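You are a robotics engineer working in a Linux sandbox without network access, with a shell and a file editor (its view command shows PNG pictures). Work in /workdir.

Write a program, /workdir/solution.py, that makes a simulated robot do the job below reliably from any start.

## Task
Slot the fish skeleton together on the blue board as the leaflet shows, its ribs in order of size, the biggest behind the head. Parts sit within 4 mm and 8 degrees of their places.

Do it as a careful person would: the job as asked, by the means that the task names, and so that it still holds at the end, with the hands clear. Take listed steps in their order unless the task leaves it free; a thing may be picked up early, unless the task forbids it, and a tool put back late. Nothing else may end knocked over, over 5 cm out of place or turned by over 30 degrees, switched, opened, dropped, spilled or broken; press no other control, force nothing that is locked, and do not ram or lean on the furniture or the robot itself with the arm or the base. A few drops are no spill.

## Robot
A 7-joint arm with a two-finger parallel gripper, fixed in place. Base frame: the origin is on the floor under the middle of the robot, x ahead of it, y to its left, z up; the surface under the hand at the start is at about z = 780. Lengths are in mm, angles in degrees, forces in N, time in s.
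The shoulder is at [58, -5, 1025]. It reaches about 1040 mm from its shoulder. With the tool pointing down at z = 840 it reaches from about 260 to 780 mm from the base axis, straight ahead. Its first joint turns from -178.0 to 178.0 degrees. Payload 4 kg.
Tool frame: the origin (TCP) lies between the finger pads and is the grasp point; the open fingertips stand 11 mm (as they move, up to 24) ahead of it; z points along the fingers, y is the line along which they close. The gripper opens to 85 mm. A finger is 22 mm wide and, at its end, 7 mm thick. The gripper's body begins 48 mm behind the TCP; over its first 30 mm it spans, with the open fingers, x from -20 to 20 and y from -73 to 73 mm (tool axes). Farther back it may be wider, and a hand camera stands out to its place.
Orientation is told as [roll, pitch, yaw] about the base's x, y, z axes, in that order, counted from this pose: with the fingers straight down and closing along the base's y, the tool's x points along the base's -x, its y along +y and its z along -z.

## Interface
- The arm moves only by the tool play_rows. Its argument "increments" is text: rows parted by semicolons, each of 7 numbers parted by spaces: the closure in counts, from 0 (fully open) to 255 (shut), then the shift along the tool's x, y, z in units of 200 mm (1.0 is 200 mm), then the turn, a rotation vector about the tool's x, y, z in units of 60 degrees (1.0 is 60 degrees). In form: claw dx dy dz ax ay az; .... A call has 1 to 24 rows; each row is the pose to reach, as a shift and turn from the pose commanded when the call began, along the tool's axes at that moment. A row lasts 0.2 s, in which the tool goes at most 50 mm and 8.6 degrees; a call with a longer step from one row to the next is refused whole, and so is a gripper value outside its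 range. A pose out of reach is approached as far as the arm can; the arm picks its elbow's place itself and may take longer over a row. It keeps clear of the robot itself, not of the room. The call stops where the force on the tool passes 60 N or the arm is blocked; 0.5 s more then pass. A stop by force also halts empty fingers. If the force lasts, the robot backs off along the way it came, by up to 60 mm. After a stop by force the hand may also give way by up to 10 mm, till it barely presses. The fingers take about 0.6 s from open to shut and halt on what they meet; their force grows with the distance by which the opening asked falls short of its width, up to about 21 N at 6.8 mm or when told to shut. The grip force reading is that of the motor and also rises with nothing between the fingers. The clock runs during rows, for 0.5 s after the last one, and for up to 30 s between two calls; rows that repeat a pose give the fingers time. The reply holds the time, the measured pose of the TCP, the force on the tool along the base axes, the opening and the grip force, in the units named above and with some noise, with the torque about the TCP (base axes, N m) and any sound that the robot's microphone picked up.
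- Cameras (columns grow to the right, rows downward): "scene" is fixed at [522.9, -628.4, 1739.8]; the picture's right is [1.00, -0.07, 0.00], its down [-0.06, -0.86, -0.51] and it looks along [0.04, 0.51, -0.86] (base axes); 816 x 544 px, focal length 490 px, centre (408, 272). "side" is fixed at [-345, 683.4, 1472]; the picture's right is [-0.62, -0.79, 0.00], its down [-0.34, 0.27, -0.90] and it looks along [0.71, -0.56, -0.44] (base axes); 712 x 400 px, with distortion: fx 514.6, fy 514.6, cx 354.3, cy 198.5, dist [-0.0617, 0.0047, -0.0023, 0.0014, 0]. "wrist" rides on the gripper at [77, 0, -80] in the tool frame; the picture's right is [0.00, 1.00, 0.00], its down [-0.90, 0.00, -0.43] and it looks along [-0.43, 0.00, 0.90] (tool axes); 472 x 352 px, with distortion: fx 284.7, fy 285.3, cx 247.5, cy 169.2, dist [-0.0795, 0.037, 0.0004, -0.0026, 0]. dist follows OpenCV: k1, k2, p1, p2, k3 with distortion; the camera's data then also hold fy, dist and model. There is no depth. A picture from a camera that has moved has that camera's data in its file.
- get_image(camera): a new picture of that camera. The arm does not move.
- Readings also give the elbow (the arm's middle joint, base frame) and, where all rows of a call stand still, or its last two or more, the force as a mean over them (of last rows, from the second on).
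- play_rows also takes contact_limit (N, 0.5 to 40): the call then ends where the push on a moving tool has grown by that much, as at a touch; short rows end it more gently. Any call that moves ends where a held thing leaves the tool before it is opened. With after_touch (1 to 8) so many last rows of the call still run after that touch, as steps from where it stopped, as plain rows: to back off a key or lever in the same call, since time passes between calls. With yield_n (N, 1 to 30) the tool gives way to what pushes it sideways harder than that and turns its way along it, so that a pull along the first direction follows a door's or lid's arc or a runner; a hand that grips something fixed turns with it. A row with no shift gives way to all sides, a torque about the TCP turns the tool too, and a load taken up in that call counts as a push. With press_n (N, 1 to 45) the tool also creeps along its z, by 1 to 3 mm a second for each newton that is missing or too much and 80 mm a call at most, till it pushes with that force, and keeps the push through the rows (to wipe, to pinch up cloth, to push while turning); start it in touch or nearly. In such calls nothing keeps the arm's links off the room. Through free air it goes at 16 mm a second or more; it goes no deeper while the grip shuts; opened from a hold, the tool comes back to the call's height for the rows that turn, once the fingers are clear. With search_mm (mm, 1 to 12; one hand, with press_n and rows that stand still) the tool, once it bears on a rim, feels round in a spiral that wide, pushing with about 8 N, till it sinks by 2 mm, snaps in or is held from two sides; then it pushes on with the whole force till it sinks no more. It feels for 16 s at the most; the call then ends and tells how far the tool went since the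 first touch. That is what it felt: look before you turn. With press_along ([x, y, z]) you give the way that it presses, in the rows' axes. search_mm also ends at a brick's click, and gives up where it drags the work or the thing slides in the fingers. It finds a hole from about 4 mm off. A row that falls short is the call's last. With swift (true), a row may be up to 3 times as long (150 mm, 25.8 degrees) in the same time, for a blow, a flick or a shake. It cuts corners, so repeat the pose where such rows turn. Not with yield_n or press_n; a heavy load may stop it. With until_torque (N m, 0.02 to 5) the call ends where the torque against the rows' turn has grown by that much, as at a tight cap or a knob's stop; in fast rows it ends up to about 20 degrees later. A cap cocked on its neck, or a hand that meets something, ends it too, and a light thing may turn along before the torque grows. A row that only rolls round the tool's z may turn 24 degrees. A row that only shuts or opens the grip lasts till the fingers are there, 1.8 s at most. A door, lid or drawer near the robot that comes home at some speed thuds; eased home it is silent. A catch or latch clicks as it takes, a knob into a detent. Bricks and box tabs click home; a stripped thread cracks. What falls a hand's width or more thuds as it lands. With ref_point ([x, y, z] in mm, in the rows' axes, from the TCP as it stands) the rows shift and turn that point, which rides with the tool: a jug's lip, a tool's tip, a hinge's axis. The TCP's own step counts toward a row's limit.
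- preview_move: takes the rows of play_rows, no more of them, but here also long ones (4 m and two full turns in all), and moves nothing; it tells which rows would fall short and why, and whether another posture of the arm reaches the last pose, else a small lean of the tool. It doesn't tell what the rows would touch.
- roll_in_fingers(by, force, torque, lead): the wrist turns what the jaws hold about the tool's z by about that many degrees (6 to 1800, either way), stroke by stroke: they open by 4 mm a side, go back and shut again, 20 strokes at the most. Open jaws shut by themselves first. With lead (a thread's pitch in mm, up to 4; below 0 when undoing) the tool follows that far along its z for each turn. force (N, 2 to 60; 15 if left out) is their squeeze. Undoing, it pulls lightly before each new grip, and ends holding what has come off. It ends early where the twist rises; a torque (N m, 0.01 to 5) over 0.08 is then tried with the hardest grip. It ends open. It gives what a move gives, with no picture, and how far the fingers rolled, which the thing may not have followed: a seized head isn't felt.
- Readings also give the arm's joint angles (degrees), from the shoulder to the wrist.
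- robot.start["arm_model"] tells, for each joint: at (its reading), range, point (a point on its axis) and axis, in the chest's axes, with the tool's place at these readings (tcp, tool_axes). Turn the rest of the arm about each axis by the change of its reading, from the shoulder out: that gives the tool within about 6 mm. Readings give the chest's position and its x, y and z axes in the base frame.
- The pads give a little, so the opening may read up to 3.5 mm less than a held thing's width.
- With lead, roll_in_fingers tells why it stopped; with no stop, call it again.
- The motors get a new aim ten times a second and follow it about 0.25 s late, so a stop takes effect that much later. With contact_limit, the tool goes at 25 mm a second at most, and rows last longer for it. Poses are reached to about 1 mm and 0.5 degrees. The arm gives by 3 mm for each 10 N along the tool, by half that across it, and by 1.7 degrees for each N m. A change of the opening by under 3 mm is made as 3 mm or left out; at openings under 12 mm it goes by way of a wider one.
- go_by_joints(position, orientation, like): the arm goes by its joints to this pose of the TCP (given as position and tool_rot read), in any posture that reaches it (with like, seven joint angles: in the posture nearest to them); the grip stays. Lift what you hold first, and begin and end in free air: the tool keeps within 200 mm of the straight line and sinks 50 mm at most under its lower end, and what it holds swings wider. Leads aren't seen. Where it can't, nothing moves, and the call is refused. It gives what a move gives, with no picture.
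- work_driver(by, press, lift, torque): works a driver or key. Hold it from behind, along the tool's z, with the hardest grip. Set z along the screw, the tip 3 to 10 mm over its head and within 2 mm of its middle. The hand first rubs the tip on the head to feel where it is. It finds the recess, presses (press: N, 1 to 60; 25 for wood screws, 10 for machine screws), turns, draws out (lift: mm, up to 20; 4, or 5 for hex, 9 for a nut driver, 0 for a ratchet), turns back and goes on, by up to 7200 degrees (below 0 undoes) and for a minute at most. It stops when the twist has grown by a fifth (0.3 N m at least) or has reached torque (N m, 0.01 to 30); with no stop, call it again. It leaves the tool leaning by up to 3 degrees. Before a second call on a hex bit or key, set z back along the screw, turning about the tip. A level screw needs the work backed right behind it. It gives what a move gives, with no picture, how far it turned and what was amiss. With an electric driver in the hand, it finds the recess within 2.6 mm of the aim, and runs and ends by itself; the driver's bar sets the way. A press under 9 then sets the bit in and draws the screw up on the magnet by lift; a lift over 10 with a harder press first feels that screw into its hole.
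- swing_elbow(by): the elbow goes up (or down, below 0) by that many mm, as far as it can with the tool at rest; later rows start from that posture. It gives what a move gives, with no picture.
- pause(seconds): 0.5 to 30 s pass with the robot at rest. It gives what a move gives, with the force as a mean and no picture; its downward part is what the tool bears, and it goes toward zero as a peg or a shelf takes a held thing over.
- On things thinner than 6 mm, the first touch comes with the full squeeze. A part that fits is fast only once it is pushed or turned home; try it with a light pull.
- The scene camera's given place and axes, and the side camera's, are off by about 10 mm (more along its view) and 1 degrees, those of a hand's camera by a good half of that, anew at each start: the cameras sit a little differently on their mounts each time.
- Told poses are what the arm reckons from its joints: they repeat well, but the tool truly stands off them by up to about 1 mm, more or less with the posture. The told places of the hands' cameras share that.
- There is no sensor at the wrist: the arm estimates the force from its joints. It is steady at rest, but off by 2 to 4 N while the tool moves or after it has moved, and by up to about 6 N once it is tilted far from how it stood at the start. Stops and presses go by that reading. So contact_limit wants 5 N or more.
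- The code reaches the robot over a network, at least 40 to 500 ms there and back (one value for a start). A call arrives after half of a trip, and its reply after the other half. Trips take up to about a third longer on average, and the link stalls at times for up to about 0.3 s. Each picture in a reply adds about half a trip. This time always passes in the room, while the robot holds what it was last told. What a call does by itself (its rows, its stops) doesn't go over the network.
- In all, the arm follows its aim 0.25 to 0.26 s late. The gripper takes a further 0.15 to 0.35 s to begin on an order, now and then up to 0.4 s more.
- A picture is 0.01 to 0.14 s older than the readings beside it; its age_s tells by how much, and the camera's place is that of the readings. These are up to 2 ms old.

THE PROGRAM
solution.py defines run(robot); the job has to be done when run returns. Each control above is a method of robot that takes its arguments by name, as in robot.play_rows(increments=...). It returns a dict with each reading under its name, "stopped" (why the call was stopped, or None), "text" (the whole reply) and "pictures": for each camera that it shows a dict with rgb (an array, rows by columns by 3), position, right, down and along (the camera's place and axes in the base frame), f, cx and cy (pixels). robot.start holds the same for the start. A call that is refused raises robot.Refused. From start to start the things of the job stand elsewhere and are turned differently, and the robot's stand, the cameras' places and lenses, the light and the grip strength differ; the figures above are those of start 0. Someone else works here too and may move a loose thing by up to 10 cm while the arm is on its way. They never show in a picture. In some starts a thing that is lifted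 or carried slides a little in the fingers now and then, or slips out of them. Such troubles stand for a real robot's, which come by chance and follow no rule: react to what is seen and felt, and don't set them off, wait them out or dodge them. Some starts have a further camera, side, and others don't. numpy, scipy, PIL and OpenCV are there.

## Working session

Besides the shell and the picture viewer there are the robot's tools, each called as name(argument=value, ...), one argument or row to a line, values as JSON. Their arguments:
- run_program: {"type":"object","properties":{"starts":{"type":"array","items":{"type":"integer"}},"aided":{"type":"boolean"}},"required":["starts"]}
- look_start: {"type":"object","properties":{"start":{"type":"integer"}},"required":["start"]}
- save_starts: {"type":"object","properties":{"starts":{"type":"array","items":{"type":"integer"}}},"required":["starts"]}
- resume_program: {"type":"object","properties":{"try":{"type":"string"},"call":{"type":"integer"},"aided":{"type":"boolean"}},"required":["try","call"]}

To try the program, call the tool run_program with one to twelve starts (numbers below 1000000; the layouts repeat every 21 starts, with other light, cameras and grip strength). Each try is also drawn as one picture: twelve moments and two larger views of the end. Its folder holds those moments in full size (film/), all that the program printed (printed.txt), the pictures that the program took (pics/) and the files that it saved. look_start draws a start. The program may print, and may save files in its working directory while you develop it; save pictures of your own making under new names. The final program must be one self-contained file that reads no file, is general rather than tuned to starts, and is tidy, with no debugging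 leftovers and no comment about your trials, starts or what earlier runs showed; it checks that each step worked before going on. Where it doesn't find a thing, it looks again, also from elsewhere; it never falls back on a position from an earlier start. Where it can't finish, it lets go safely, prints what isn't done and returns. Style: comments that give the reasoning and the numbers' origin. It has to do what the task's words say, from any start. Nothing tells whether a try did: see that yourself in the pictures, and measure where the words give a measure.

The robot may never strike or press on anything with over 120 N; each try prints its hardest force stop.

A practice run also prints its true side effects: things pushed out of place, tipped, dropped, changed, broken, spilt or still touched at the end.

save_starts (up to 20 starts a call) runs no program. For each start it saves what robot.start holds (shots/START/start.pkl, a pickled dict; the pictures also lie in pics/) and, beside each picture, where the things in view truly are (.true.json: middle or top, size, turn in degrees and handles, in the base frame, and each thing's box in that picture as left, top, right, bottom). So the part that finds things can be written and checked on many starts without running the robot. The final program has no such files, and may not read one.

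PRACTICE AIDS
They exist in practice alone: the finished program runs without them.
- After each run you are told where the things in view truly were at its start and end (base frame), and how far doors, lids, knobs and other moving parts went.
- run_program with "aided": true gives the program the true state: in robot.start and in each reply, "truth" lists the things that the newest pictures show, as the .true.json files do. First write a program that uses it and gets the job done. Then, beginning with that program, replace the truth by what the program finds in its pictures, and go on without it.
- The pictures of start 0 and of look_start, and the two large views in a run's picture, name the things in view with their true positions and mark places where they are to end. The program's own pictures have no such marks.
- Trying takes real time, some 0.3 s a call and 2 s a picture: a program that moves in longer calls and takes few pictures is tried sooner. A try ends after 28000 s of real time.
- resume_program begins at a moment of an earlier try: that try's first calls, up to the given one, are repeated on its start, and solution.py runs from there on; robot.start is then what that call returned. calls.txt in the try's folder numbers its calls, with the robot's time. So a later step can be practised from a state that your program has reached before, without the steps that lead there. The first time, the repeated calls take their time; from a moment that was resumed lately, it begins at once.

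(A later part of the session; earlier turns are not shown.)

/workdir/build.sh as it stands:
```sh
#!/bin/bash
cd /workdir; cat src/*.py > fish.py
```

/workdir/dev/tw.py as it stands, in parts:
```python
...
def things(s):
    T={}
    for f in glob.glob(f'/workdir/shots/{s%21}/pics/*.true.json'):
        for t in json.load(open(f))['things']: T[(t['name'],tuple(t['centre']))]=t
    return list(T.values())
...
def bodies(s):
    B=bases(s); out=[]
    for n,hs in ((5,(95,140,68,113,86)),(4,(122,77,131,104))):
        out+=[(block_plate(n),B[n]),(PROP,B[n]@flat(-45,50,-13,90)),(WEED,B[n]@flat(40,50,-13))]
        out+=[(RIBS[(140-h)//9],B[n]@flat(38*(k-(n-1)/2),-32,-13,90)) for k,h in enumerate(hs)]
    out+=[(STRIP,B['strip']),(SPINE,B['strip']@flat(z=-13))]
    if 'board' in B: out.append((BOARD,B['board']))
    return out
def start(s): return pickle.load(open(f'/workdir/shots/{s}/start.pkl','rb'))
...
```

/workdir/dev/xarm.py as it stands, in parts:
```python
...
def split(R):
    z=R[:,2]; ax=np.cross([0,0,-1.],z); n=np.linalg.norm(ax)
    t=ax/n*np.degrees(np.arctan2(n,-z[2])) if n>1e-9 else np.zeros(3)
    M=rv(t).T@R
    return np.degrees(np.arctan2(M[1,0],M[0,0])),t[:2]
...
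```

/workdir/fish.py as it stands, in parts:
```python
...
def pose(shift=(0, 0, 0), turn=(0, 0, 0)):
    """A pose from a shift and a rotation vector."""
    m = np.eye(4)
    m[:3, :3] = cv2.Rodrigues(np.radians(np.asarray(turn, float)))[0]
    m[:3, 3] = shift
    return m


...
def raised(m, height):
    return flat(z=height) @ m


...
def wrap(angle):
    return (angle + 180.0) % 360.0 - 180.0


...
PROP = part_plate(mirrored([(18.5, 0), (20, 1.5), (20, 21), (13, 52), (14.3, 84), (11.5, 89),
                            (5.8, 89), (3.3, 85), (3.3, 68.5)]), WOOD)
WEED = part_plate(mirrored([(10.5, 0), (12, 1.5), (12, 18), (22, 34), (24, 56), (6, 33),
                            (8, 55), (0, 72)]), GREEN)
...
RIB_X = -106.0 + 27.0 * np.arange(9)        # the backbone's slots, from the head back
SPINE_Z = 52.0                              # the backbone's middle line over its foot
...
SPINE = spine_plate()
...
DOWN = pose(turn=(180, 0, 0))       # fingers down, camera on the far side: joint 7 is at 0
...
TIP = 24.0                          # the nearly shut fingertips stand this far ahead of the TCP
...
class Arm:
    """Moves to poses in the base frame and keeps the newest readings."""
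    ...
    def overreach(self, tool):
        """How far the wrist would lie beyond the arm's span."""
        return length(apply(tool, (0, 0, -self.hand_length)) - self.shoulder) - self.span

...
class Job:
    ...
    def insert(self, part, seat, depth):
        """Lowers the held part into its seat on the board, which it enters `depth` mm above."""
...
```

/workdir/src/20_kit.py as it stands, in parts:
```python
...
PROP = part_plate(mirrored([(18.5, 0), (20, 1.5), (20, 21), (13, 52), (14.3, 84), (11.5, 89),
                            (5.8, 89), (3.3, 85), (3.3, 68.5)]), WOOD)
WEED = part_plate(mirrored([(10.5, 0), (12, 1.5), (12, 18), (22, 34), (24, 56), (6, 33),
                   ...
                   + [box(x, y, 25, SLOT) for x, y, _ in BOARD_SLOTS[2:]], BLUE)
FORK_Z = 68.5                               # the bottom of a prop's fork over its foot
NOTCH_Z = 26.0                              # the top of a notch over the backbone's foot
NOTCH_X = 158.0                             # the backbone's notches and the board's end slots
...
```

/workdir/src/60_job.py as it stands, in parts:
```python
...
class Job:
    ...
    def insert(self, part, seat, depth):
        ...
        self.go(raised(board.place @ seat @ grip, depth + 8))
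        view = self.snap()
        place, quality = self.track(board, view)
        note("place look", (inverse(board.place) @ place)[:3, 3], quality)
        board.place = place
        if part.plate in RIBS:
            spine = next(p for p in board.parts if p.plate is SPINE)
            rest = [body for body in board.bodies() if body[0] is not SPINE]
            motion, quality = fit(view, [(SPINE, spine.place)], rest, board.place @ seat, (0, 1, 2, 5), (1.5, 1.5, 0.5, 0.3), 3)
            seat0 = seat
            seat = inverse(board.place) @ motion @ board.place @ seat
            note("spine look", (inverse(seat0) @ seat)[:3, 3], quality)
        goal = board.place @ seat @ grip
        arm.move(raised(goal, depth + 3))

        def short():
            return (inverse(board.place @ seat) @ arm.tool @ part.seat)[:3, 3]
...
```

```bash
cd /workdir && cat > dev/wrap.py <<'E'
import sys; sys.path.insert(0,'/workdir')
import numpy as np, time, pickle, types
from scipy.spatial.transform import Rotation
np.set_printoptions(precision=2,suppress=True,linewidth=200)
fish=types.ModuleType('fish'); src=open('/workdir/fish.py').read(); exec(compile(src,'/workdir/fish.py','exec'),fish.__dict__); sys.modules['fish']=fish
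STD=('position','tool_rot','wrist_force','moment','width','gripper_force','joint','elbow','chest','time_s','truth')
class Spy:
    def __init__(s,r): s._r=r; s.start=r.start; s.Refused=r.Refused; s.n=0; s.t=0; s.log=[]; s.last=r.start; s.things={}
    def watch(s,o):
        R=Rotation.from_euler('xyz',s.last['tool_rot'],degrees=True).as_matrix()@np.diag([-1.,1,-1]); p=np.array(s.last['position'])
        for t in o.get('truth') or []:
            if 'centre' not in t: continue
            key=(t['name'],tuple(sorted(t['size']))) if t['name']=='fish rib' else (t['name'],)
            c=np.array(t['centre']); old=s.things.setdefault(key,[]); loc=R.T@(c-p)
            now=dict(c=c,yaw=t.get('yaw') or 0,tilt=t.get('tilt') or 0,loc=loc,held=s.last['width']<9 and np.linalg.norm(loc)<90 and abs(loc[1])<8)
            limit=2 if t['name'] in ('forked prop','plywood seaweed','slotted block') else 1
            d=lambda i:min(np.linalg.norm(old[i]['c']-c),np.linalg.norm(old[i]['loc']-loc)+5 if old[i]['held'] else 1e9)
            k=min(range(len(old)),key=d,default=None)
            if k is None or (d(k)>150 and len(old)<limit):
                old.append(now)
                if 'rib' not in t['name'] and 'prop' not in t['name'] and 'weed' not in t['name']: print('   TRUTH',t['name'],c,t.get('yaw'))
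                continue
            w=old[k]; name=t['name']+(' %d'%max(t['size']) if 'rib' in t['name'] else '')
            if now['held'] and w['held']:
                if np.linalg.norm(w['loc']-loc)>1.5: print('   [%d] TRUTH IN HAND'%s.n,name,w['loc'],'->',loc,'yaw',now['yaw'],'tilt',now['tilt']); old[k]=now
                else: w['c'],w['yaw'],w['tilt']=c,now['yaw'],now['tilt']
            elif now['held']: old[k]=now; print('   [%d] TRUTH HELD'%s.n,name,loc,'at',c,'yaw',now['yaw'],'tilt',now['tilt'])
            elif w['held']: old[k]=now; print('   [%d] TRUTH LEFT'%s.n,name,'at',c,'yaw',now['yaw'],'tilt',now['tilt'],t.get('foot_top_z'))
            elif np.linalg.norm(w['c']-c)>1.8 or abs((w['yaw']-now['yaw']+90)%180-90)>1.5 or abs(w['tilt']-now['tilt'])>1.5:
                print('   [%d] TRUTH MOVED'%s.n,name,w['c'],w['yaw'],'->',c,now['yaw'],'tilt',now['tilt']); old[k]=now
    def __getattr__(s,k):
        f=getattr(s._r,k)
        def g(**kw):
            o=f(**kw); s.n+=1; s.t=o.get('time_s',s.t)
            if 'position' in o: s.last=o
            s.log.append((s.n,k,kw,o))
            s.watch(o)
            if k!='get_image':
                extra=[l[:200] for l in o.get('text','').split('\n') if l.strip() and not l.startswith(STD)]
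                if extra: print('   [%d] TEXT'%s.n,extra,flush=True)
            return o
        return g
def fmt(x):
    if isinstance(x,(float,np.floating)): return '%.2f'%x
    if isinstance(x,(tuple,list)): return '('+', '.join(fmt(v) for v in x)+')'
    return str(x)
def run(robot,main=None):
    spy=Spy(robot); t0=time.time()
    fish.note=lambda *a: print('[%d %.0fs]'%(spy.n,spy.t),*[fmt(x) for x in a],flush=True)
    fish.SPY=spy
    try: (main or fish.run)(spy)
    finally:
        pickle.dump(spy.log,open('log.pkl','wb')); print('real time %.0f s, cpu %.0f s'%(time.time()-t0,time.process_time()))
E
python3 - <<'E'
import sys; sys.path.insert(0,'/workdir/dev')
import wrap,pickle
L=pickle.load(open('/workdir/runs/010_start2/log.pkl','rb'))
class R: start=L[0][3]; Refused=Exception
s=wrap.Spy(R)
for n,k,kw,o in L:
    s.n=n
    if 'position' in o: s.last=o
    s.watch(o)
    if n in (44,45): print([l[:200] for l in o.get('text','').split('\n') if l.strip() and not l.startswith(wrap.STD)])
E
```

```text
   TRUTH fish backbone [843.  16. 838.] -86.0
   TRUTH blue display board [682.   0. 789.] -90.0
   TRUTH slotted block [623. 340. 789.] -64.0
   TRUTH slotted block [ 572. -364.  789.] -54.0
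   TRUTH grooved strip [843.  11. 789.] -86.0
   [39] TRUTH HELD fish rib 140 [-83.16   5.14  12.66] at [577. 360. 855.] yaw -64.0 tilt 0
   [39] TRUTH HELD forked prop [-0.51 -0.94 38.1 ] at [648. 403. 830.] yaw -63.0 tilt 0
   [40] TRUTH LEFT fish rib 140 at [577. 360. 855.] yaw -64.0 tilt 0 [785.0, 925.0]
   [44] TRUTH IN HAND forked prop [-0.51 -0.94 38.1 ] -> [-1.42 -0.95 39.3 ] yaw -89.0 tilt 0
["stopped in row 5: the force on the tool changed by as much as was asked; the commanded pose now lies on the row's line, as far along as the tool got"]
   [45] TRUTH IN HAND forked prop [-1.42 -0.95 39.3 ] -> [-0.89 -0.81 37.8 ] yaw -90.0 tilt 0
['mean force: [-3.47, 2.13, 4.38]', 'the tool went since the first touch: [-0.7, -2.0, -13.1]', 'stopped in row 3: it sank and bears again, or is held from two sides; the commanded pose is now the measured one']
   [46] TRUTH LEFT forked prop at [681. 158. 830.] yaw -90.0 tilt 0 [785.0, 874.0]
   [52] TRUTH HELD forked prop [ 1.62 -0.89 38.  ] at [ 586. -298.  830.] yaw -54.0 tilt 0
   [54] TRUTH IN HAND forked prop [ 1.62 -0.89 38.  ] -> [ 0.02 -1.46 38.6 ] yaw -89.0 tilt 0
   [58] TRUTH IN HAND forked prop [ 0.02 -1.46 38.6 ] -> [ 0.99 -0.59 37.82] yaw -88.0 tilt 2
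```

run_program(
  starts=[2],
  aided=true,
)

```text
start 2: the program ran to its end; ended at 472 s after 224 calls; force stops 0; side effects: none; picture: runs/011_start2/film.png
truly, at the start (base frame, mm): fish backbone middle [843.0, 16.0, 838.0], turned -86.0 degrees; fish rib middle [561.0, 394.0, 833.0], turned -64.0 degrees; fish rib middle [577.0, 360.0, 855.0], turned -64.0 degrees; fish rib middle [594.0, 326.0, 819.0], turned -64.0 degrees; fish rib middle [611.0, 292.0, 842.0], turned -64.0 degrees; fish rib middle [628.0, 258.0, 828.0], turned -64.0 degrees; forked prop middle [648.0, 403.0, 829.0], turned -64.0 degrees; plywood seaweed middle [685.0, 326.0, 821.0], turned -64.0 degrees; fish rib middle [513.0, -337.0, 846.0], turned -54.0 degrees; fish rib middle [535.0, -368.0, 823.0], turned -54.0 degrees; fish rib middle [557.0, -399.0, 851.0], turned -54.0 degrees; fish rib middle [579.0, -429.0, 837.0], turned -54.0 degrees; forked prop middle [586.0, -299.0, 829.0], turned -54.0 degrees; plywood seaweed middle [636.0, -368.0, 821.0], turned -54.0 degrees; blue display board middle [682.0, 0.0, 789.0], turned -90.0 degrees
truly, at the end (base frame, mm): fish backbone middle [682.0, 5.0, 879.0], turned -90.0 degrees; fish rib middle [682.0, -29.0, 878.0], turned -90.0 degrees; fish rib middle [682.0, 106.0, 878.0], turned -90.0 degrees; fish rib middle [682.0, -110.0, 878.0], turned -90.0 degrees; fish rib middle [682.0, 25.0, 878.0], turned -90.0 degrees; fish rib middle [682.0, -56.0, 878.0], turned -90.0 degrees; forked prop middle [682.0, 158.0, 829.0], turned -90.0 degrees; plywood seaweed middle [734.0, 74.0, 821.0], turned -90.0 degrees; fish rib middle [682.0, 52.0, 878.0], turned -90.0 degrees; fish rib middle [682.0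, -83.0, 878.0], turned -90.0 degrees; fish rib middle [682.0, 79.0, 878.0], turned -90.0 degrees; fish rib middle [682.0, -2.0, 878.0], turned -90.0 degrees; forked prop middle [682.0, -158.0, 829.0], turned -90.0 degrees; plywood seaweed middle [630.0, -76.0, 821.0], turned -90.0 degrees; blue display board middle [682.0, 0.0, 789.0], turned -90.0 degrees; grooved strip middle [852.0, 12.0, 789.0], turned -86.0 degrees
.22] (-1.20, 0.30, 0.40) False
   [182] TRUTH LEFT fish rib 95 at [682. -29. 878.] yaw -90.0 tilt 0 [830.0, 925.0]
   [182] TEXT ['mean force: [-1.29, 0.52, 0.68]']
[183 391s] grip rib 7 (0, 0.00, 35.17)
[185 394s] pick look [-0.75  0.16  0.  ] 0.83
   [188] TRUTH HELD fish rib 86 [-1.36 -1.01 47.3 ] at [627. 258. 828.] yaw -64.0 tilt 0
   [188] TEXT ['mean force: [-1.0, 1.87, 0.3]']
[188 400s] gripped 5.90 (-0.70, 1.60, 0.90)
[191 406s] place look [ 0.4  -0.07  0.  ] 0.75
[191 406s] spine look [0.16 0.35 0.38] 0.93
[192 408s] hover [ 0.35  0.23 59.87]
[193 410s] entered [ 0.5   0.23 50.87] (-2.20, 1.80, 0.80) False
[194 414s] pushed [-0.    0.23 -1.93] (-1.70, 0.50, 1.10) False
   [195] TRUTH LEFT fish rib 86 at [682. -56. 878.] yaw -90.0 tilt 0 [835.0, 921.0]
   [195] TEXT ['mean force: [-1.76, 0.66, 0.51]']
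[196 417s] grip rib 8 (0, 0.00, 99.00)
[198 420s] pick look [ 0.1  -0.55 -0.  ] 0.67
   [201] TRUTH HELD fish rib 77 [ 1.29 -0.35 41.6 ] at [ 534. -367.  824.] yaw -54.0 tilt 0
   [201] TEXT ['mean force: [-1.93, 3.01, -2.11]']
[201 426s] gripped 5.90 (-1.80, 3.00, -2.10)
   [203] TRUTH IN HAND fish rib 77 [ 1.29 -0.35 41.6 ] -> [ 0.11 -1.8  42.7 ] yaw -90.0 tilt 0
[204 432s] place look [0.47 0.02 0.  ] 0.71
[204 432s] spine look [0.07 0.7  0.16] 0.91
[205 434s] hover [-0.15  0.05 55.6 ]
[206 436s] entered [-0.5   0.45 46.3 ] (-2.10, 1.10, -0.40) False
[207 440s] pushed [ 0.11 -0.54 -1.5 ] (-4.40, 1.60, -0.40) False
   [208] TRUTH LEFT fish rib 77 at [682. -83. 878.] yaw -90.0 tilt 0 [839.0, 916.0]
   [208] TEXT ['mean force: [-3.32, 0.26, -0.86]']
[209 443s] grip rib 9 (0, 0.00, 99.00)
[211 447s] pick look [-0.37 -0.44  0.  ] 0.79
   [214] TRUTH HELD fish rib 68 [-1.38 -1.03 40.8 ] at [593. 327. 819.] yaw -64.0 tilt 0
   [214] TRUTH HELD slotted block [30.77 -1.18 70.85] at [622. 341. 789.] yaw -64.0 tilt 0
   [214] TEXT ['mean force: [-2.18, 0.83, -0.28]']
[214 453s] gripped 5.90 (-2.20, 0.70, -0.30)
   [215] TRUTH LEFT slotted block at [622. 341. 789.] yaw -64.0 tilt 0 [780.0, 798.0]
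[217 459s] place look [-0.08 -0.27  0.  ] 0.73
[217 459s] spine look [0.75 1.45 1.53] 0.95
[218 462s] hover [ 0.14 -0.64 50.73]
[219 464s] entered [-0.46 -0.24 42.03] (-3.20, 2.40, -1.20) False
[220 467s] pushed [-0.09 -0.34 -2.57] (-1.30, 2.90, 0.40) False
   [221] TRUTH LEFT fish rib 68 at [ 682. -110.  878.] yaw -90.0 tilt 0 [844.0, 912.0]
   [221] TEXT ['mean force: [-1.85, 3.68, 0.72]']
   [223] TEXT ['mean force: [-2.93, 0.28, -1.48]']
real time 373 s, cpu 15 s
```

View /workdir/runs/011_start2/film.png

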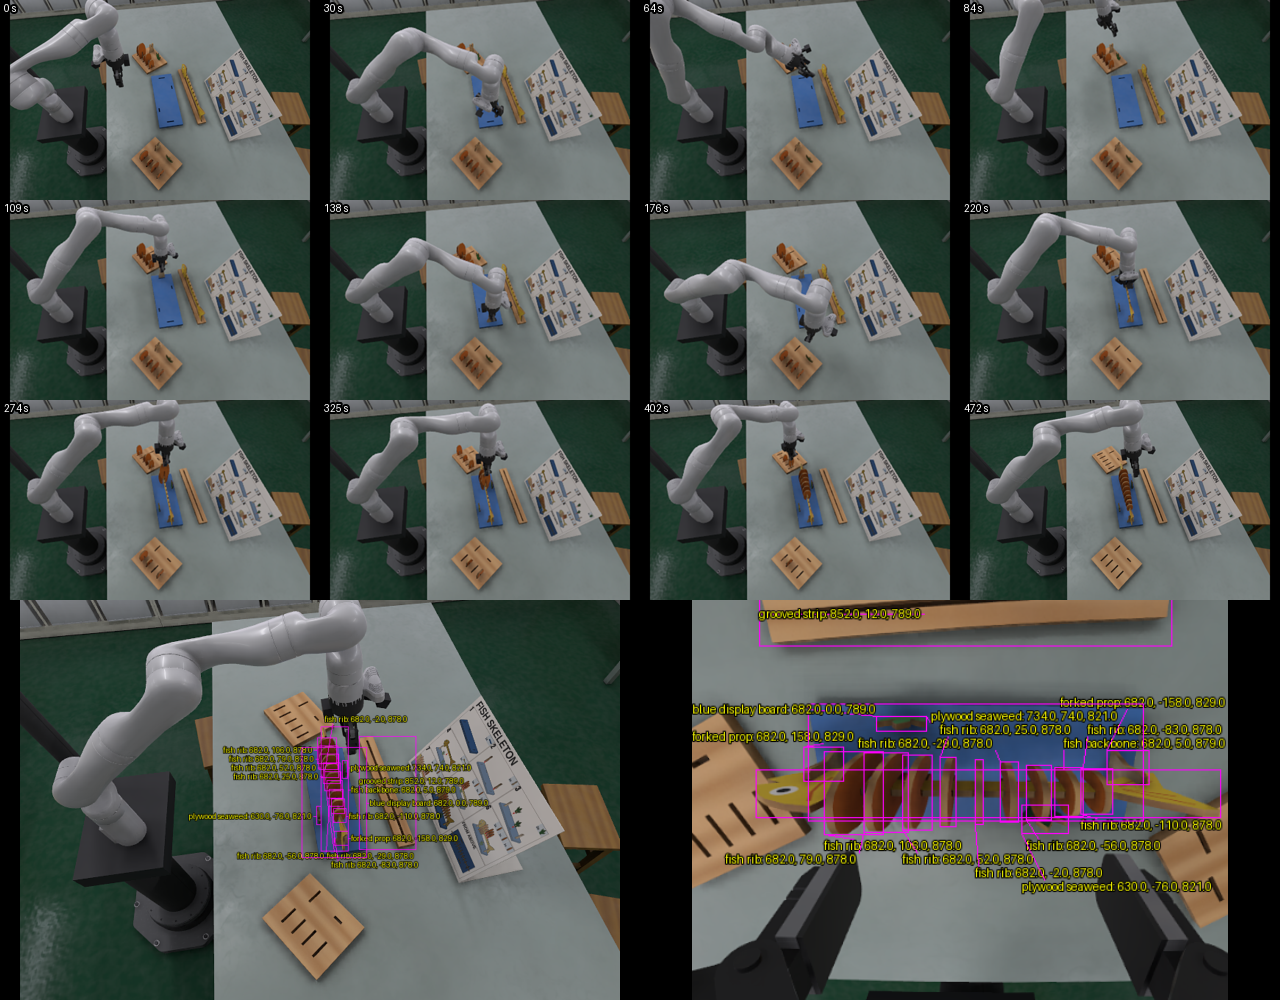

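```bash
cd /workdir && grep -v "TEXT \['mean force: [^']*'\]$" runs/011_start2/printed.txt | cut -c1-230 | head -150
```

```text
   TRUTH fish backbone [843.  16. 838.] -86.0
   TRUTH blue display board [682.   0. 789.] -90.0
[2 10s] (-4.70, 23.80, 2.00, 57.20, -0.90, 99.10, 0.90)
   TRUTH slotted block [623. 340. 789.] -64.0
   TRUTH slotted block [ 572. -364.  789.] -54.0
   TRUTH grooved strip [843.  11. 789.] -86.0
[23 57s] calibrated [-2.9   2.95  0.95] [-0.14  0.27 -0.62] [682.11  -0.86 797.95] 89.83 0.99
[26 65s] identify ((strip, 0.79), (strip, 0.98))
[28 69s] identify ((block of 5 ribs, 0.53), (block of 5 ribs, 0.61), (block of 4 ribs, 0.58), (block of 4 ribs, 0.80))
[34 84s] identify ((block of 5 ribs, 0.50), (block of 5 ribs, 0.75))
[38 93s] [[ 599.  229.    0.  299.  494.  656.  786.  903. 1001.]
 [1334. 1057.  813.  605.  404.  226.   88.    0.   70.]
 [ 161.    0.  222.  404.  539.  650.  760.  847.  924.]
 [ 618.  420.  251.   91.    0.   77.  110.  133.  159.]
 [ 911.  693.  503.  310.  137.    0.  112.  170.  209.]
 [   0.  274.  463.  603.  722.  813.  898.  970. 1043.]
 [1152.  936.  717.  508.  338.  223.  131.   54.    0.]
 [ 606.  353.   88.    0.  147.  251.  336.  409.  486.]
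 [ 806.  625.  460.  328.  196.   80.    0.  124.  189.]]
[38 93s] grip prop (-2, 0.00, 31.61)
[40 98s] pick look [ 0.29 -0.71  0.  ] 0.82
   [43] TRUTH HELD fish rib 140 [-82.83   5.8   10.02] at [577. 360. 855.] yaw -64.0 tilt 0
   [43] TRUTH HELD forked prop [-1.06 -1.43 37.89] at [648. 403. 830.] yaw -64.0 tilt 0
[43 103s] gripped 5.90 (-2.00, 1.30, -1.20)
   [44] TRUTH LEFT fish rib 140 at [577. 360. 855.] yaw -64.0 tilt 0 [785.0, 925.0]
[46 110s] place look [ 0.19 -0.16  0.  ] 0.98
[47 111s] hover [ 0.36  0.17 15.46]
[48 113s] entered [ 0.06 -0.53  6.76] (-2.40, 1.00, 0.80) False
[49 115s] pushed [ 0.02 -0.43 -0.04] (-3.00, 2.40, 2.00) False
   [50] TRUTH LEFT forked prop at [682. 158. 830.] yaw -90.0 tilt 0 [785.0, 874.0]
[51 118s] grip prop (0, 0.00, 41.53)
[53 122s] pick look [ 0.77 -0.58 -0.  ] 0.78
   [56] TRUTH HELD forked prop [ 2.   -0.91 37.6 ] at [ 586. -298.  830.] yaw -54.0 tilt 0
[56 128s] gripped 5.90 (-2.70, 0.80, 0.00)
[59 134s] place look [0.16 0.21 0.  ] 0.92
   [60] TRUTH IN HAND forked prop [ 2.   -0.91 37.6 ] -> [ 0.43 -1.87 38.4 ] yaw -90.0 tilt 0
[60 136s] hover [-0.53 -0.73 15.85]
[61 138s] entered [-0.33 -0.03  6.35] (-2.40, 2.00, 0.50) False
[62 139s] pushed [-0.18 -0.23  0.05] (-3.70, 2.40, 3.90) False
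   [63] TRUTH LEFT forked prop at [ 681. -158.  830.] yaw -90.0 tilt 0 [785.0, 874.0]
[64 142s] grip seaweed (0, 0.00, 21.10)
[67 149s] pick look [-0.56  0.07  0.  ] 0.64
   [70] TRUTH HELD plywood seaweed [ 0.24 -0.92 36.1 ] at [685. 326. 821.] yaw -64.0 tilt 0
[70 155s] gripped 5.90 (-2.50, 2.50, 1.80)
[73 161s] place look [-0.28 -0.38  0.  ] 0.89
[74 163s] hover [-0.13  0.3  16.25]
[75 165s] entered [-0.13  0.1   7.25] (-1.80, 0.50, -2.60) False
[76 167s] pushed [-0.44  0.7  -0.05] (-2.60, 1.80, 2.40) False
   [77] TRUTH LEFT plywood seaweed at [734.  74. 821.] yaw -90.0 tilt 0 [785.0, 857.0]
[78 170s] grip seaweed (0, 0.00, 12.39)
[81 178s] pick look [-1.15 -0.18 -0.  ] 0.72
   [84] TRUTH HELD plywood seaweed [-0.1  -1.06 35.6 ] at [ 635. -367.  821.] yaw -54.0 tilt 0
[84 184s] gripped 5.90 (-1.10, 3.20, 0.10)
[87 190s] place look [0.29 1.3  0.  ] 0.74
   [88] TRUTH IN HAND plywood seaweed [-0.1  -1.06 35.6 ] -> [-0.14  0.66 35.6 ] yaw -90.0 tilt 0
[88 192s] hover [ 0.34  0.08 16.05]
   [89] TEXT ["stopped in row 7: the force on the tool changed by as much as was asked; the commanded pose now lies on the row's line, as far along as the tool got"]
[89 194s] entered [-0.46 -0.05 11.95] (-4.10, 1.50, -1.70) True
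   [90] TEXT ['mean force: [-3.54, 2.61, 3.09]', 'the tool went since the first touch: [-0.1, -0.5, -12.2]', 'stopped in row 3: it sank and bears again, or is held from two sides; the commanded pose is now the measured one']
[90 198s] searched [ 0.36 -0.27  0.05] (-1.40, 3.20, 1.00) time_s: 198.1
   [91] TRUTH LEFT plywood seaweed at [630. -76. 821.] yaw -90.0 tilt 0 [785.0, 857.0]
[92 201s] grip backbone (0, 12.00, 55.09)
[94 205s] pick look [ 0.55 -0.16 -0.  ] 0.92
   [97] TRUTH HELD fish backbone [6.86 0.83 5.42] at [841.  15. 841.] yaw -86.0 tilt 12
   [97] TRUTH HELD grooved strip [10.81  0.5  55.57] at [852.  12. 792.] yaw -86.0 tilt 7
[97 210s] gripped 5.90 (-1.00, 1.20, 0.50)
   [98] TRUTH IN HAND grooved strip [10.81  0.5  55.57] -> [10.43  6.19 80.51] yaw -86.0 tilt 0
   [99] TRUTH LEFT grooved strip at [852.  12. 789.] yaw -86.0 tilt 0 [780.0, 798.0]
[100 216s] place look [ 0.94 -1.28  0.  ] 0.94
[101 218s] hover [ 0.   -0.04 48.02]
[102 220s] entered [ 0.5   0.36 38.52] (-1.10, 0.70, -0.40) False
   [103] TRUTH MOVED forked prop [682. 158. 830.] -90.0 -> [682. 157. 830.] -90.0 tilt 2
   [103] TRUTH MOVED forked prop [ 681. -158.  830.] -90.0 -> [ 681. -159.  830.] -90.0 tilt 2
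[103 223s] pushed [-0.   -0.03 -2.28] (-3.20, 1.10, -2.10) False
   [104] TRUTH LEFT fish backbone at [682.   4. 879.] yaw -90.0 tilt 0 [826.0, 932.0]
   [104] TRUTH MOVED forked prop [682. 157. 830.] -90.0 -> [682. 158. 829.] -90.0 tilt 0
   [104] TRUTH MOVED forked prop [ 681. -159.  830.] -90.0 -> [ 682. -158.  829.] -90.0 tilt 0
[105 226s] grip rib 1 (0, 0.00, 32.17)
[107 232s] pick look [0.81 0.81 0.  ] 0.79
   [110] TRUTH HELD fish rib 140 [-1.31 -1.32 74.1 ] at [577. 360. 855.] yaw -64.0 tilt 0
[110 237s] gripped 5.90 (-2.70, 1.70, 0.50)
[113 243s] place look [-1.44  0.74  0.  ] 0.97
[113 243s] spine look [ 0.27 -0.01  0.79] 1.00
[114 245s] hover [ 0.53  0.69 86.87]
[115 247s] entered [ 0.63  0.69 77.67] (-1.10, -0.50, 1.30) False
[116 252s] pushed [ 0.73 -0.01 -2.13] (-2.00, 1.50, -0.20) False
   [117] TRUTH LEFT fish rib 140 at [682. 106. 878.] yaw -90.0 tilt 0 [808.0, 948.0]
[118 255s] grip rib 2 (0, 0.00, 19.61)
[120 259s] pick look [ 0.25  0.03 -0.  ] 0.74
   [123] TRUTH HELD fish rib 131 [-0.35 -1.17 69.4 ] at [ 556. -398.  851.] yaw -54.0 tilt 0
[123 265s] gripped 5.90 (-2.90, 1.00, 0.60)
   [125] TRUTH IN HAND fish rib 131 [-0.35 -1.17 69.4 ] -> [-1.66 -1.35 70.21] yaw -90.0 tilt 0
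[126 272s] place look [-0.06  0.11  0.  ] 0.96
[126 272s] spine look [ 0.23 -0.18  0.63] 0.99
[127 274s] hover [ 0.53  0.53 83.13]
[128 276s] entered [-0.27  0.62 73.83] (-2.90, 2.00, 1.00) False
[129 280s] pushed [ 0.27  0.32 -2.07] (-3.20, 0.40, 0.80) False
   [130] TRUTH LEFT fish rib 131 at [683.  79. 878.] yaw -90.0 tilt 0 [812.0, 943.0]
[131 284s] grip rib 3 (0, 0.00, 32.17)
[133 287s] pick look [ 0.3  -0.14 -0.  ] 0.74
   [136] TRUTH HELD fish rib 122 [ 0.99 -0.52 65.8 ] at [ 512. -337.  846.] yaw -54.0 tilt 0
[136 293s] gripped 5.90 (-0.90, 2.10, 2.80)
[139 299s] place look [0.15 0.32 0.  ] 0.94
[139 299s] spine look [ 0.21 -0.26  0.39] 0.98
   [140] TRUTH IN HAND fish rib 122 [ 0.99 -0.52 65.8 ] -> [-0.6  -0.87 66.3 ] yaw -90.0 tilt 0
[140 301s] hover [ 0.48  0.42 78.67]
[141 304s] entered [ 0.08  0.32 69.17] (-2.40, 1.70, 0.40) False
[142 308s] pushed [-0.14 -0.27 -1.73] (-4.10, 1.30, 0.20) False
   [143] TRUTH LEFT fish rib 122 at [683.  52. 878.] yaw -90.0 tilt 0 [817.0, 939.0]
[144 311s] grip rib 4 (0, 0.00, 19.61)
[146 314s] pick look [-0.28 -0.16  0.  ] 0.73
   [149] TRUTH HELD fish rib 113 [-0.68 -1.01 59.9 ] at [611. 292. 842.] yaw -64.0 tilt 0
[149 320s] gripped 5.90 (-2.50, 0.90, 1.00)
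[152 325s] place look [-0.33 -0.19  0.  ] 0.87
[152 325s] spine look [ 0.11 -0.14  0.15] 0.97
[153 328s] hover [ 0.2   0.23 73.11]
[154 330s] entered [ 0.4   0.23 64.21] (-1.90, 3.40, -0.30) False
[155 334s] pushed [ 0.1   0.03 -1.59] (-1.40, 0.80, 2.10) False
   [156] TRUTH LEFT fish rib 113 at [682.  25. 878.] yaw -90.0 tilt 0 [821.0, 934.0]
[157 337s] grip rib 5 (0, 0.00, 54.13)
[159 341s] pick look [-0.82  0.25 -0.  ] 0.79
   [162] TRUTH HELD fish rib 104 [ 0.37 -0.54 56.2 ] at [ 578. -429.  837.] yaw -54.0 tilt 0
[162 347s] gripped 5.90 (-1.00, 1.60, -0.60)
[165 353s] place look [ 0.01 -0.13  0.  ] 0.76
[165 353s] spine look [ 0.01 -0.06  0.27] 0.94
   [166] TRUTH IN HAND fish rib 104 [ 0.37 -0.54 56.2 ] -> [-0.91 -1.6  55.6 ] yaw -90.0 tilt 0
[166 355s] hover [-0.48  0.04 68.68]
[167 357s] entered [-0.18  0.34 59.88] (-2.30, 2.70, -0.20) False
   [168] TRUTH HELD fish backbone [-0.54 -7.8  55.01] at [682.   5. 879.] yaw -90.0 tilt 0
[168 361s] pushed [ 0.12 -0.16 -1.92] (-3.30, 2.40, -0.40) False
   [169] TRUTH LEFT fish backbone at [682.   5. 879.] yaw -90.0 tilt 0 [826.0, 932.0]
   [169] TRUTH LEFT fish rib 104 at [682.  -2. 878.] yaw -90.0 tilt 0 [826.0, 930.0]
[170 364s] grip rib 6 (0, 0.00, 54.13)
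[172 368s] pick look [ 0.41 -0.01  0.  ] 0.88
   [175] TRUTH HELD fish rib 95 [-0.33 -1.43 51.2 ] at [561. 395. 833.] yaw -64.0 tilt 0
[175 374s] gripped 5.90 (-2.60, 3.90, -0.40)
[178 380s] place look [0.09 0.06 0.  ] 0.72
[178 380s] spine look [0.46 0.38 1.37] 0.97
[179 382s] hover [-0.64 -0.45 64.48]
[180 384s] entered [ 0.14 -0.43 55.48] (-3.50, 2.40, -1.30) False
[181 388s] pushed [ 0.06 -0.2  -2.22] (-1.20, 0.30, 0.40) False
   [182] TRUTH LEFT fish rib 95 at [682. -29. 878.] yaw -90.0 tilt 0 [830.0, 925.0]
[183 391s] grip rib 7 (0, 0.00, 35.17)
[185 394s] pick look [-0.75  0.16  0.  ] 0.83
   [188] TRUTH HELD fish rib 86 [-1.36 -1.01 47.3 ] at [627. 258. 828.] yaw -64.0 tilt 0
[188 400s] gripped 5.90 (-0.70, 1.60, 0.90)
[191 406s] place look [ 0.4  -0.07  0.  ] 0.75
[191 406s] spine look [0.16 0.35 0.38] 0.93
[192 408s] hover [ 0.35  0.23 59.87]
[193 410s] entered [ 0.5   0.23 50.87] (-2.20, 1.80, 0.80) False
```

```bash
cd /workdir && cat > dev/reach.py <<'E'
import sys; sys.path.insert(0,'/workdir'); sys.path.insert(0,'/workdir/dev')
from tw import *
class R: pass
for s in range(21):
    r=R(); r.start=start(s); arm=Arm(r)
    out=[]
    for plate,place in bodies(s):
        if plate.thick>7: continue
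        x, z, beyond = {SPINE: (RIB_X[3] + 13.5, SPINE_Z, 16), PROP: (0, 74, 15), WEED: (0, 60, 12)}.get(plate, (0, plate.high[1] - 10, min(10, plate.high[1] / 2 - 26.5)))
        res=[]
        for lim in (20,30,45):
            best=(99,0)
            for along in sorted(range(-lim,lim+1,5),key=abs):
                grip = pose((x, 0, z), (0, along, 0)) @ DOWN @ pose((0, 0, beyond - TIP))
                for across in sorted(np.arange(-16,16.1,0.5),key=abs):
                    if arm.overreach(raised(place@pose(turn=(across,0,0))@grip,13))<=0:
                        if abs(across)<best[0]: best=(abs(across),along)
                        break
            res.append(best)
        if res[0][0]>0: out.append(({SPINE:'S',PROP:'P',WEED:'W'}.get(plate,'R%d'%plate.high[1]),res))
    print(s,np.round(arm.shoulder),' '.join('%s %s'%(n,'/'.join('%.1f@%d'%x for x in r)) for n,r in out))
E
python3 dev/reach.py
```

```text
0 [  60.    0. 1025.] 
1 [  60.    0. 1025.] 
2 [  60.   -0. 1025.] S 10.0@-5/10.0@-5/10.0@-5
3 [  60.    0. 1025.] S 4.0@20/4.0@20/4.0@20
4 [  60.    0. 1025.] 
5 [  60.   -0. 1025.] 
6 [  60.    0. 1025.] 
7 [  60.    0. 1025.] S 6.5@10/6.5@10/6.5@10
8 [  60.    0. 1025.] 
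9 [  60.   -0. 1025.] R104 3.0@-20/1.5@-30/0.0@-45
10 [  60.    0. 1025.] S 1.5@0/1.5@0/1.5@0
11 [  60.   -0. 1025.] W 6.0@-20/5.5@-25/5.5@-25
12 [  60.    0. 1025.] W 3.5@-10/3.5@-10/3.5@-10
13 [  60.    0. 1025.] S 7.0@5/7.0@5/7.0@5
14 [  60.    0. 1025.] 
15 [  60.    0. 1025.] R131 3.5@-15/3.0@-25/3.0@-25 R104 8.0@-15/8.0@-15/8.0@-15
16 [  60.    0. 1025.] S 6.0@5/6.0@5/6.0@5
17 [  60.    0. 1025.] 
18 [  60.    0. 1025.] 
19 [  60.    0. 1025.] W 5.5@-20/4.5@-30/3.5@-40
20 [  60.    0. 1025.] 
```

```bash
cd /workdir && python3 - <<'E'
p='src/20_kit.py'; s=open(p).read()
s=s.replace("FORK_Z = 68.5 ","FORK_Z = 68.0 ").replace("NOTCH_Z = 26.0","NOTCH_Z = 27.0").replace("(3.3, 68.5)","(3.3, 68)").replace(", -26)",", -25)")
open(p,'w').write(s)
p='src/60_job.py'; s=open(p).read()
s=s.replace("(0, 1, 2, 5), (1.5, 1.5, 0.5, 0.3), 3)","(0, 1, 5), (1.5, 1.5, 0.3), 3)")
open(p,'w').write(s)
p='dev/wrap.py'; s=open(p).read()
s=s.replace("held=s.last['width']<9 and np.linalg.norm(loc)<90 and abs(loc[1])<8)","held=s.last['width']<9 and np.linalg.norm(loc)<90 and abs(loc[1])<4.5 and abs(loc[0])<45 and min(t['size'])<7)")
s=s.replace("if np.linalg.norm(w['loc']-loc)>1.5:","if np.linalg.norm(w['loc']-loc)>2.4:")
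s=s.replace("if extra: print","if extra and not (len(extra)==1 and extra[0].startswith('mean force')): print")
open(p,'w').write(s)
E
grep -n "\-25)" src/20_kit.py; ./build.sh
```

```text
51:            (-NOTCH_X - half, -42.5), (-NOTCH_X - half, -25), (-NOTCH_X + half, -25),
54:    tail = [(124, -14), (153.2, -34.8), (NOTCH_X - half, -32.5), (NOTCH_X - half, -25),
55:            (NOTCH_X + half, -25), (NOTCH_X + half, -37.5), (162.8, -40), (182, -52), (194.6, -52),
```

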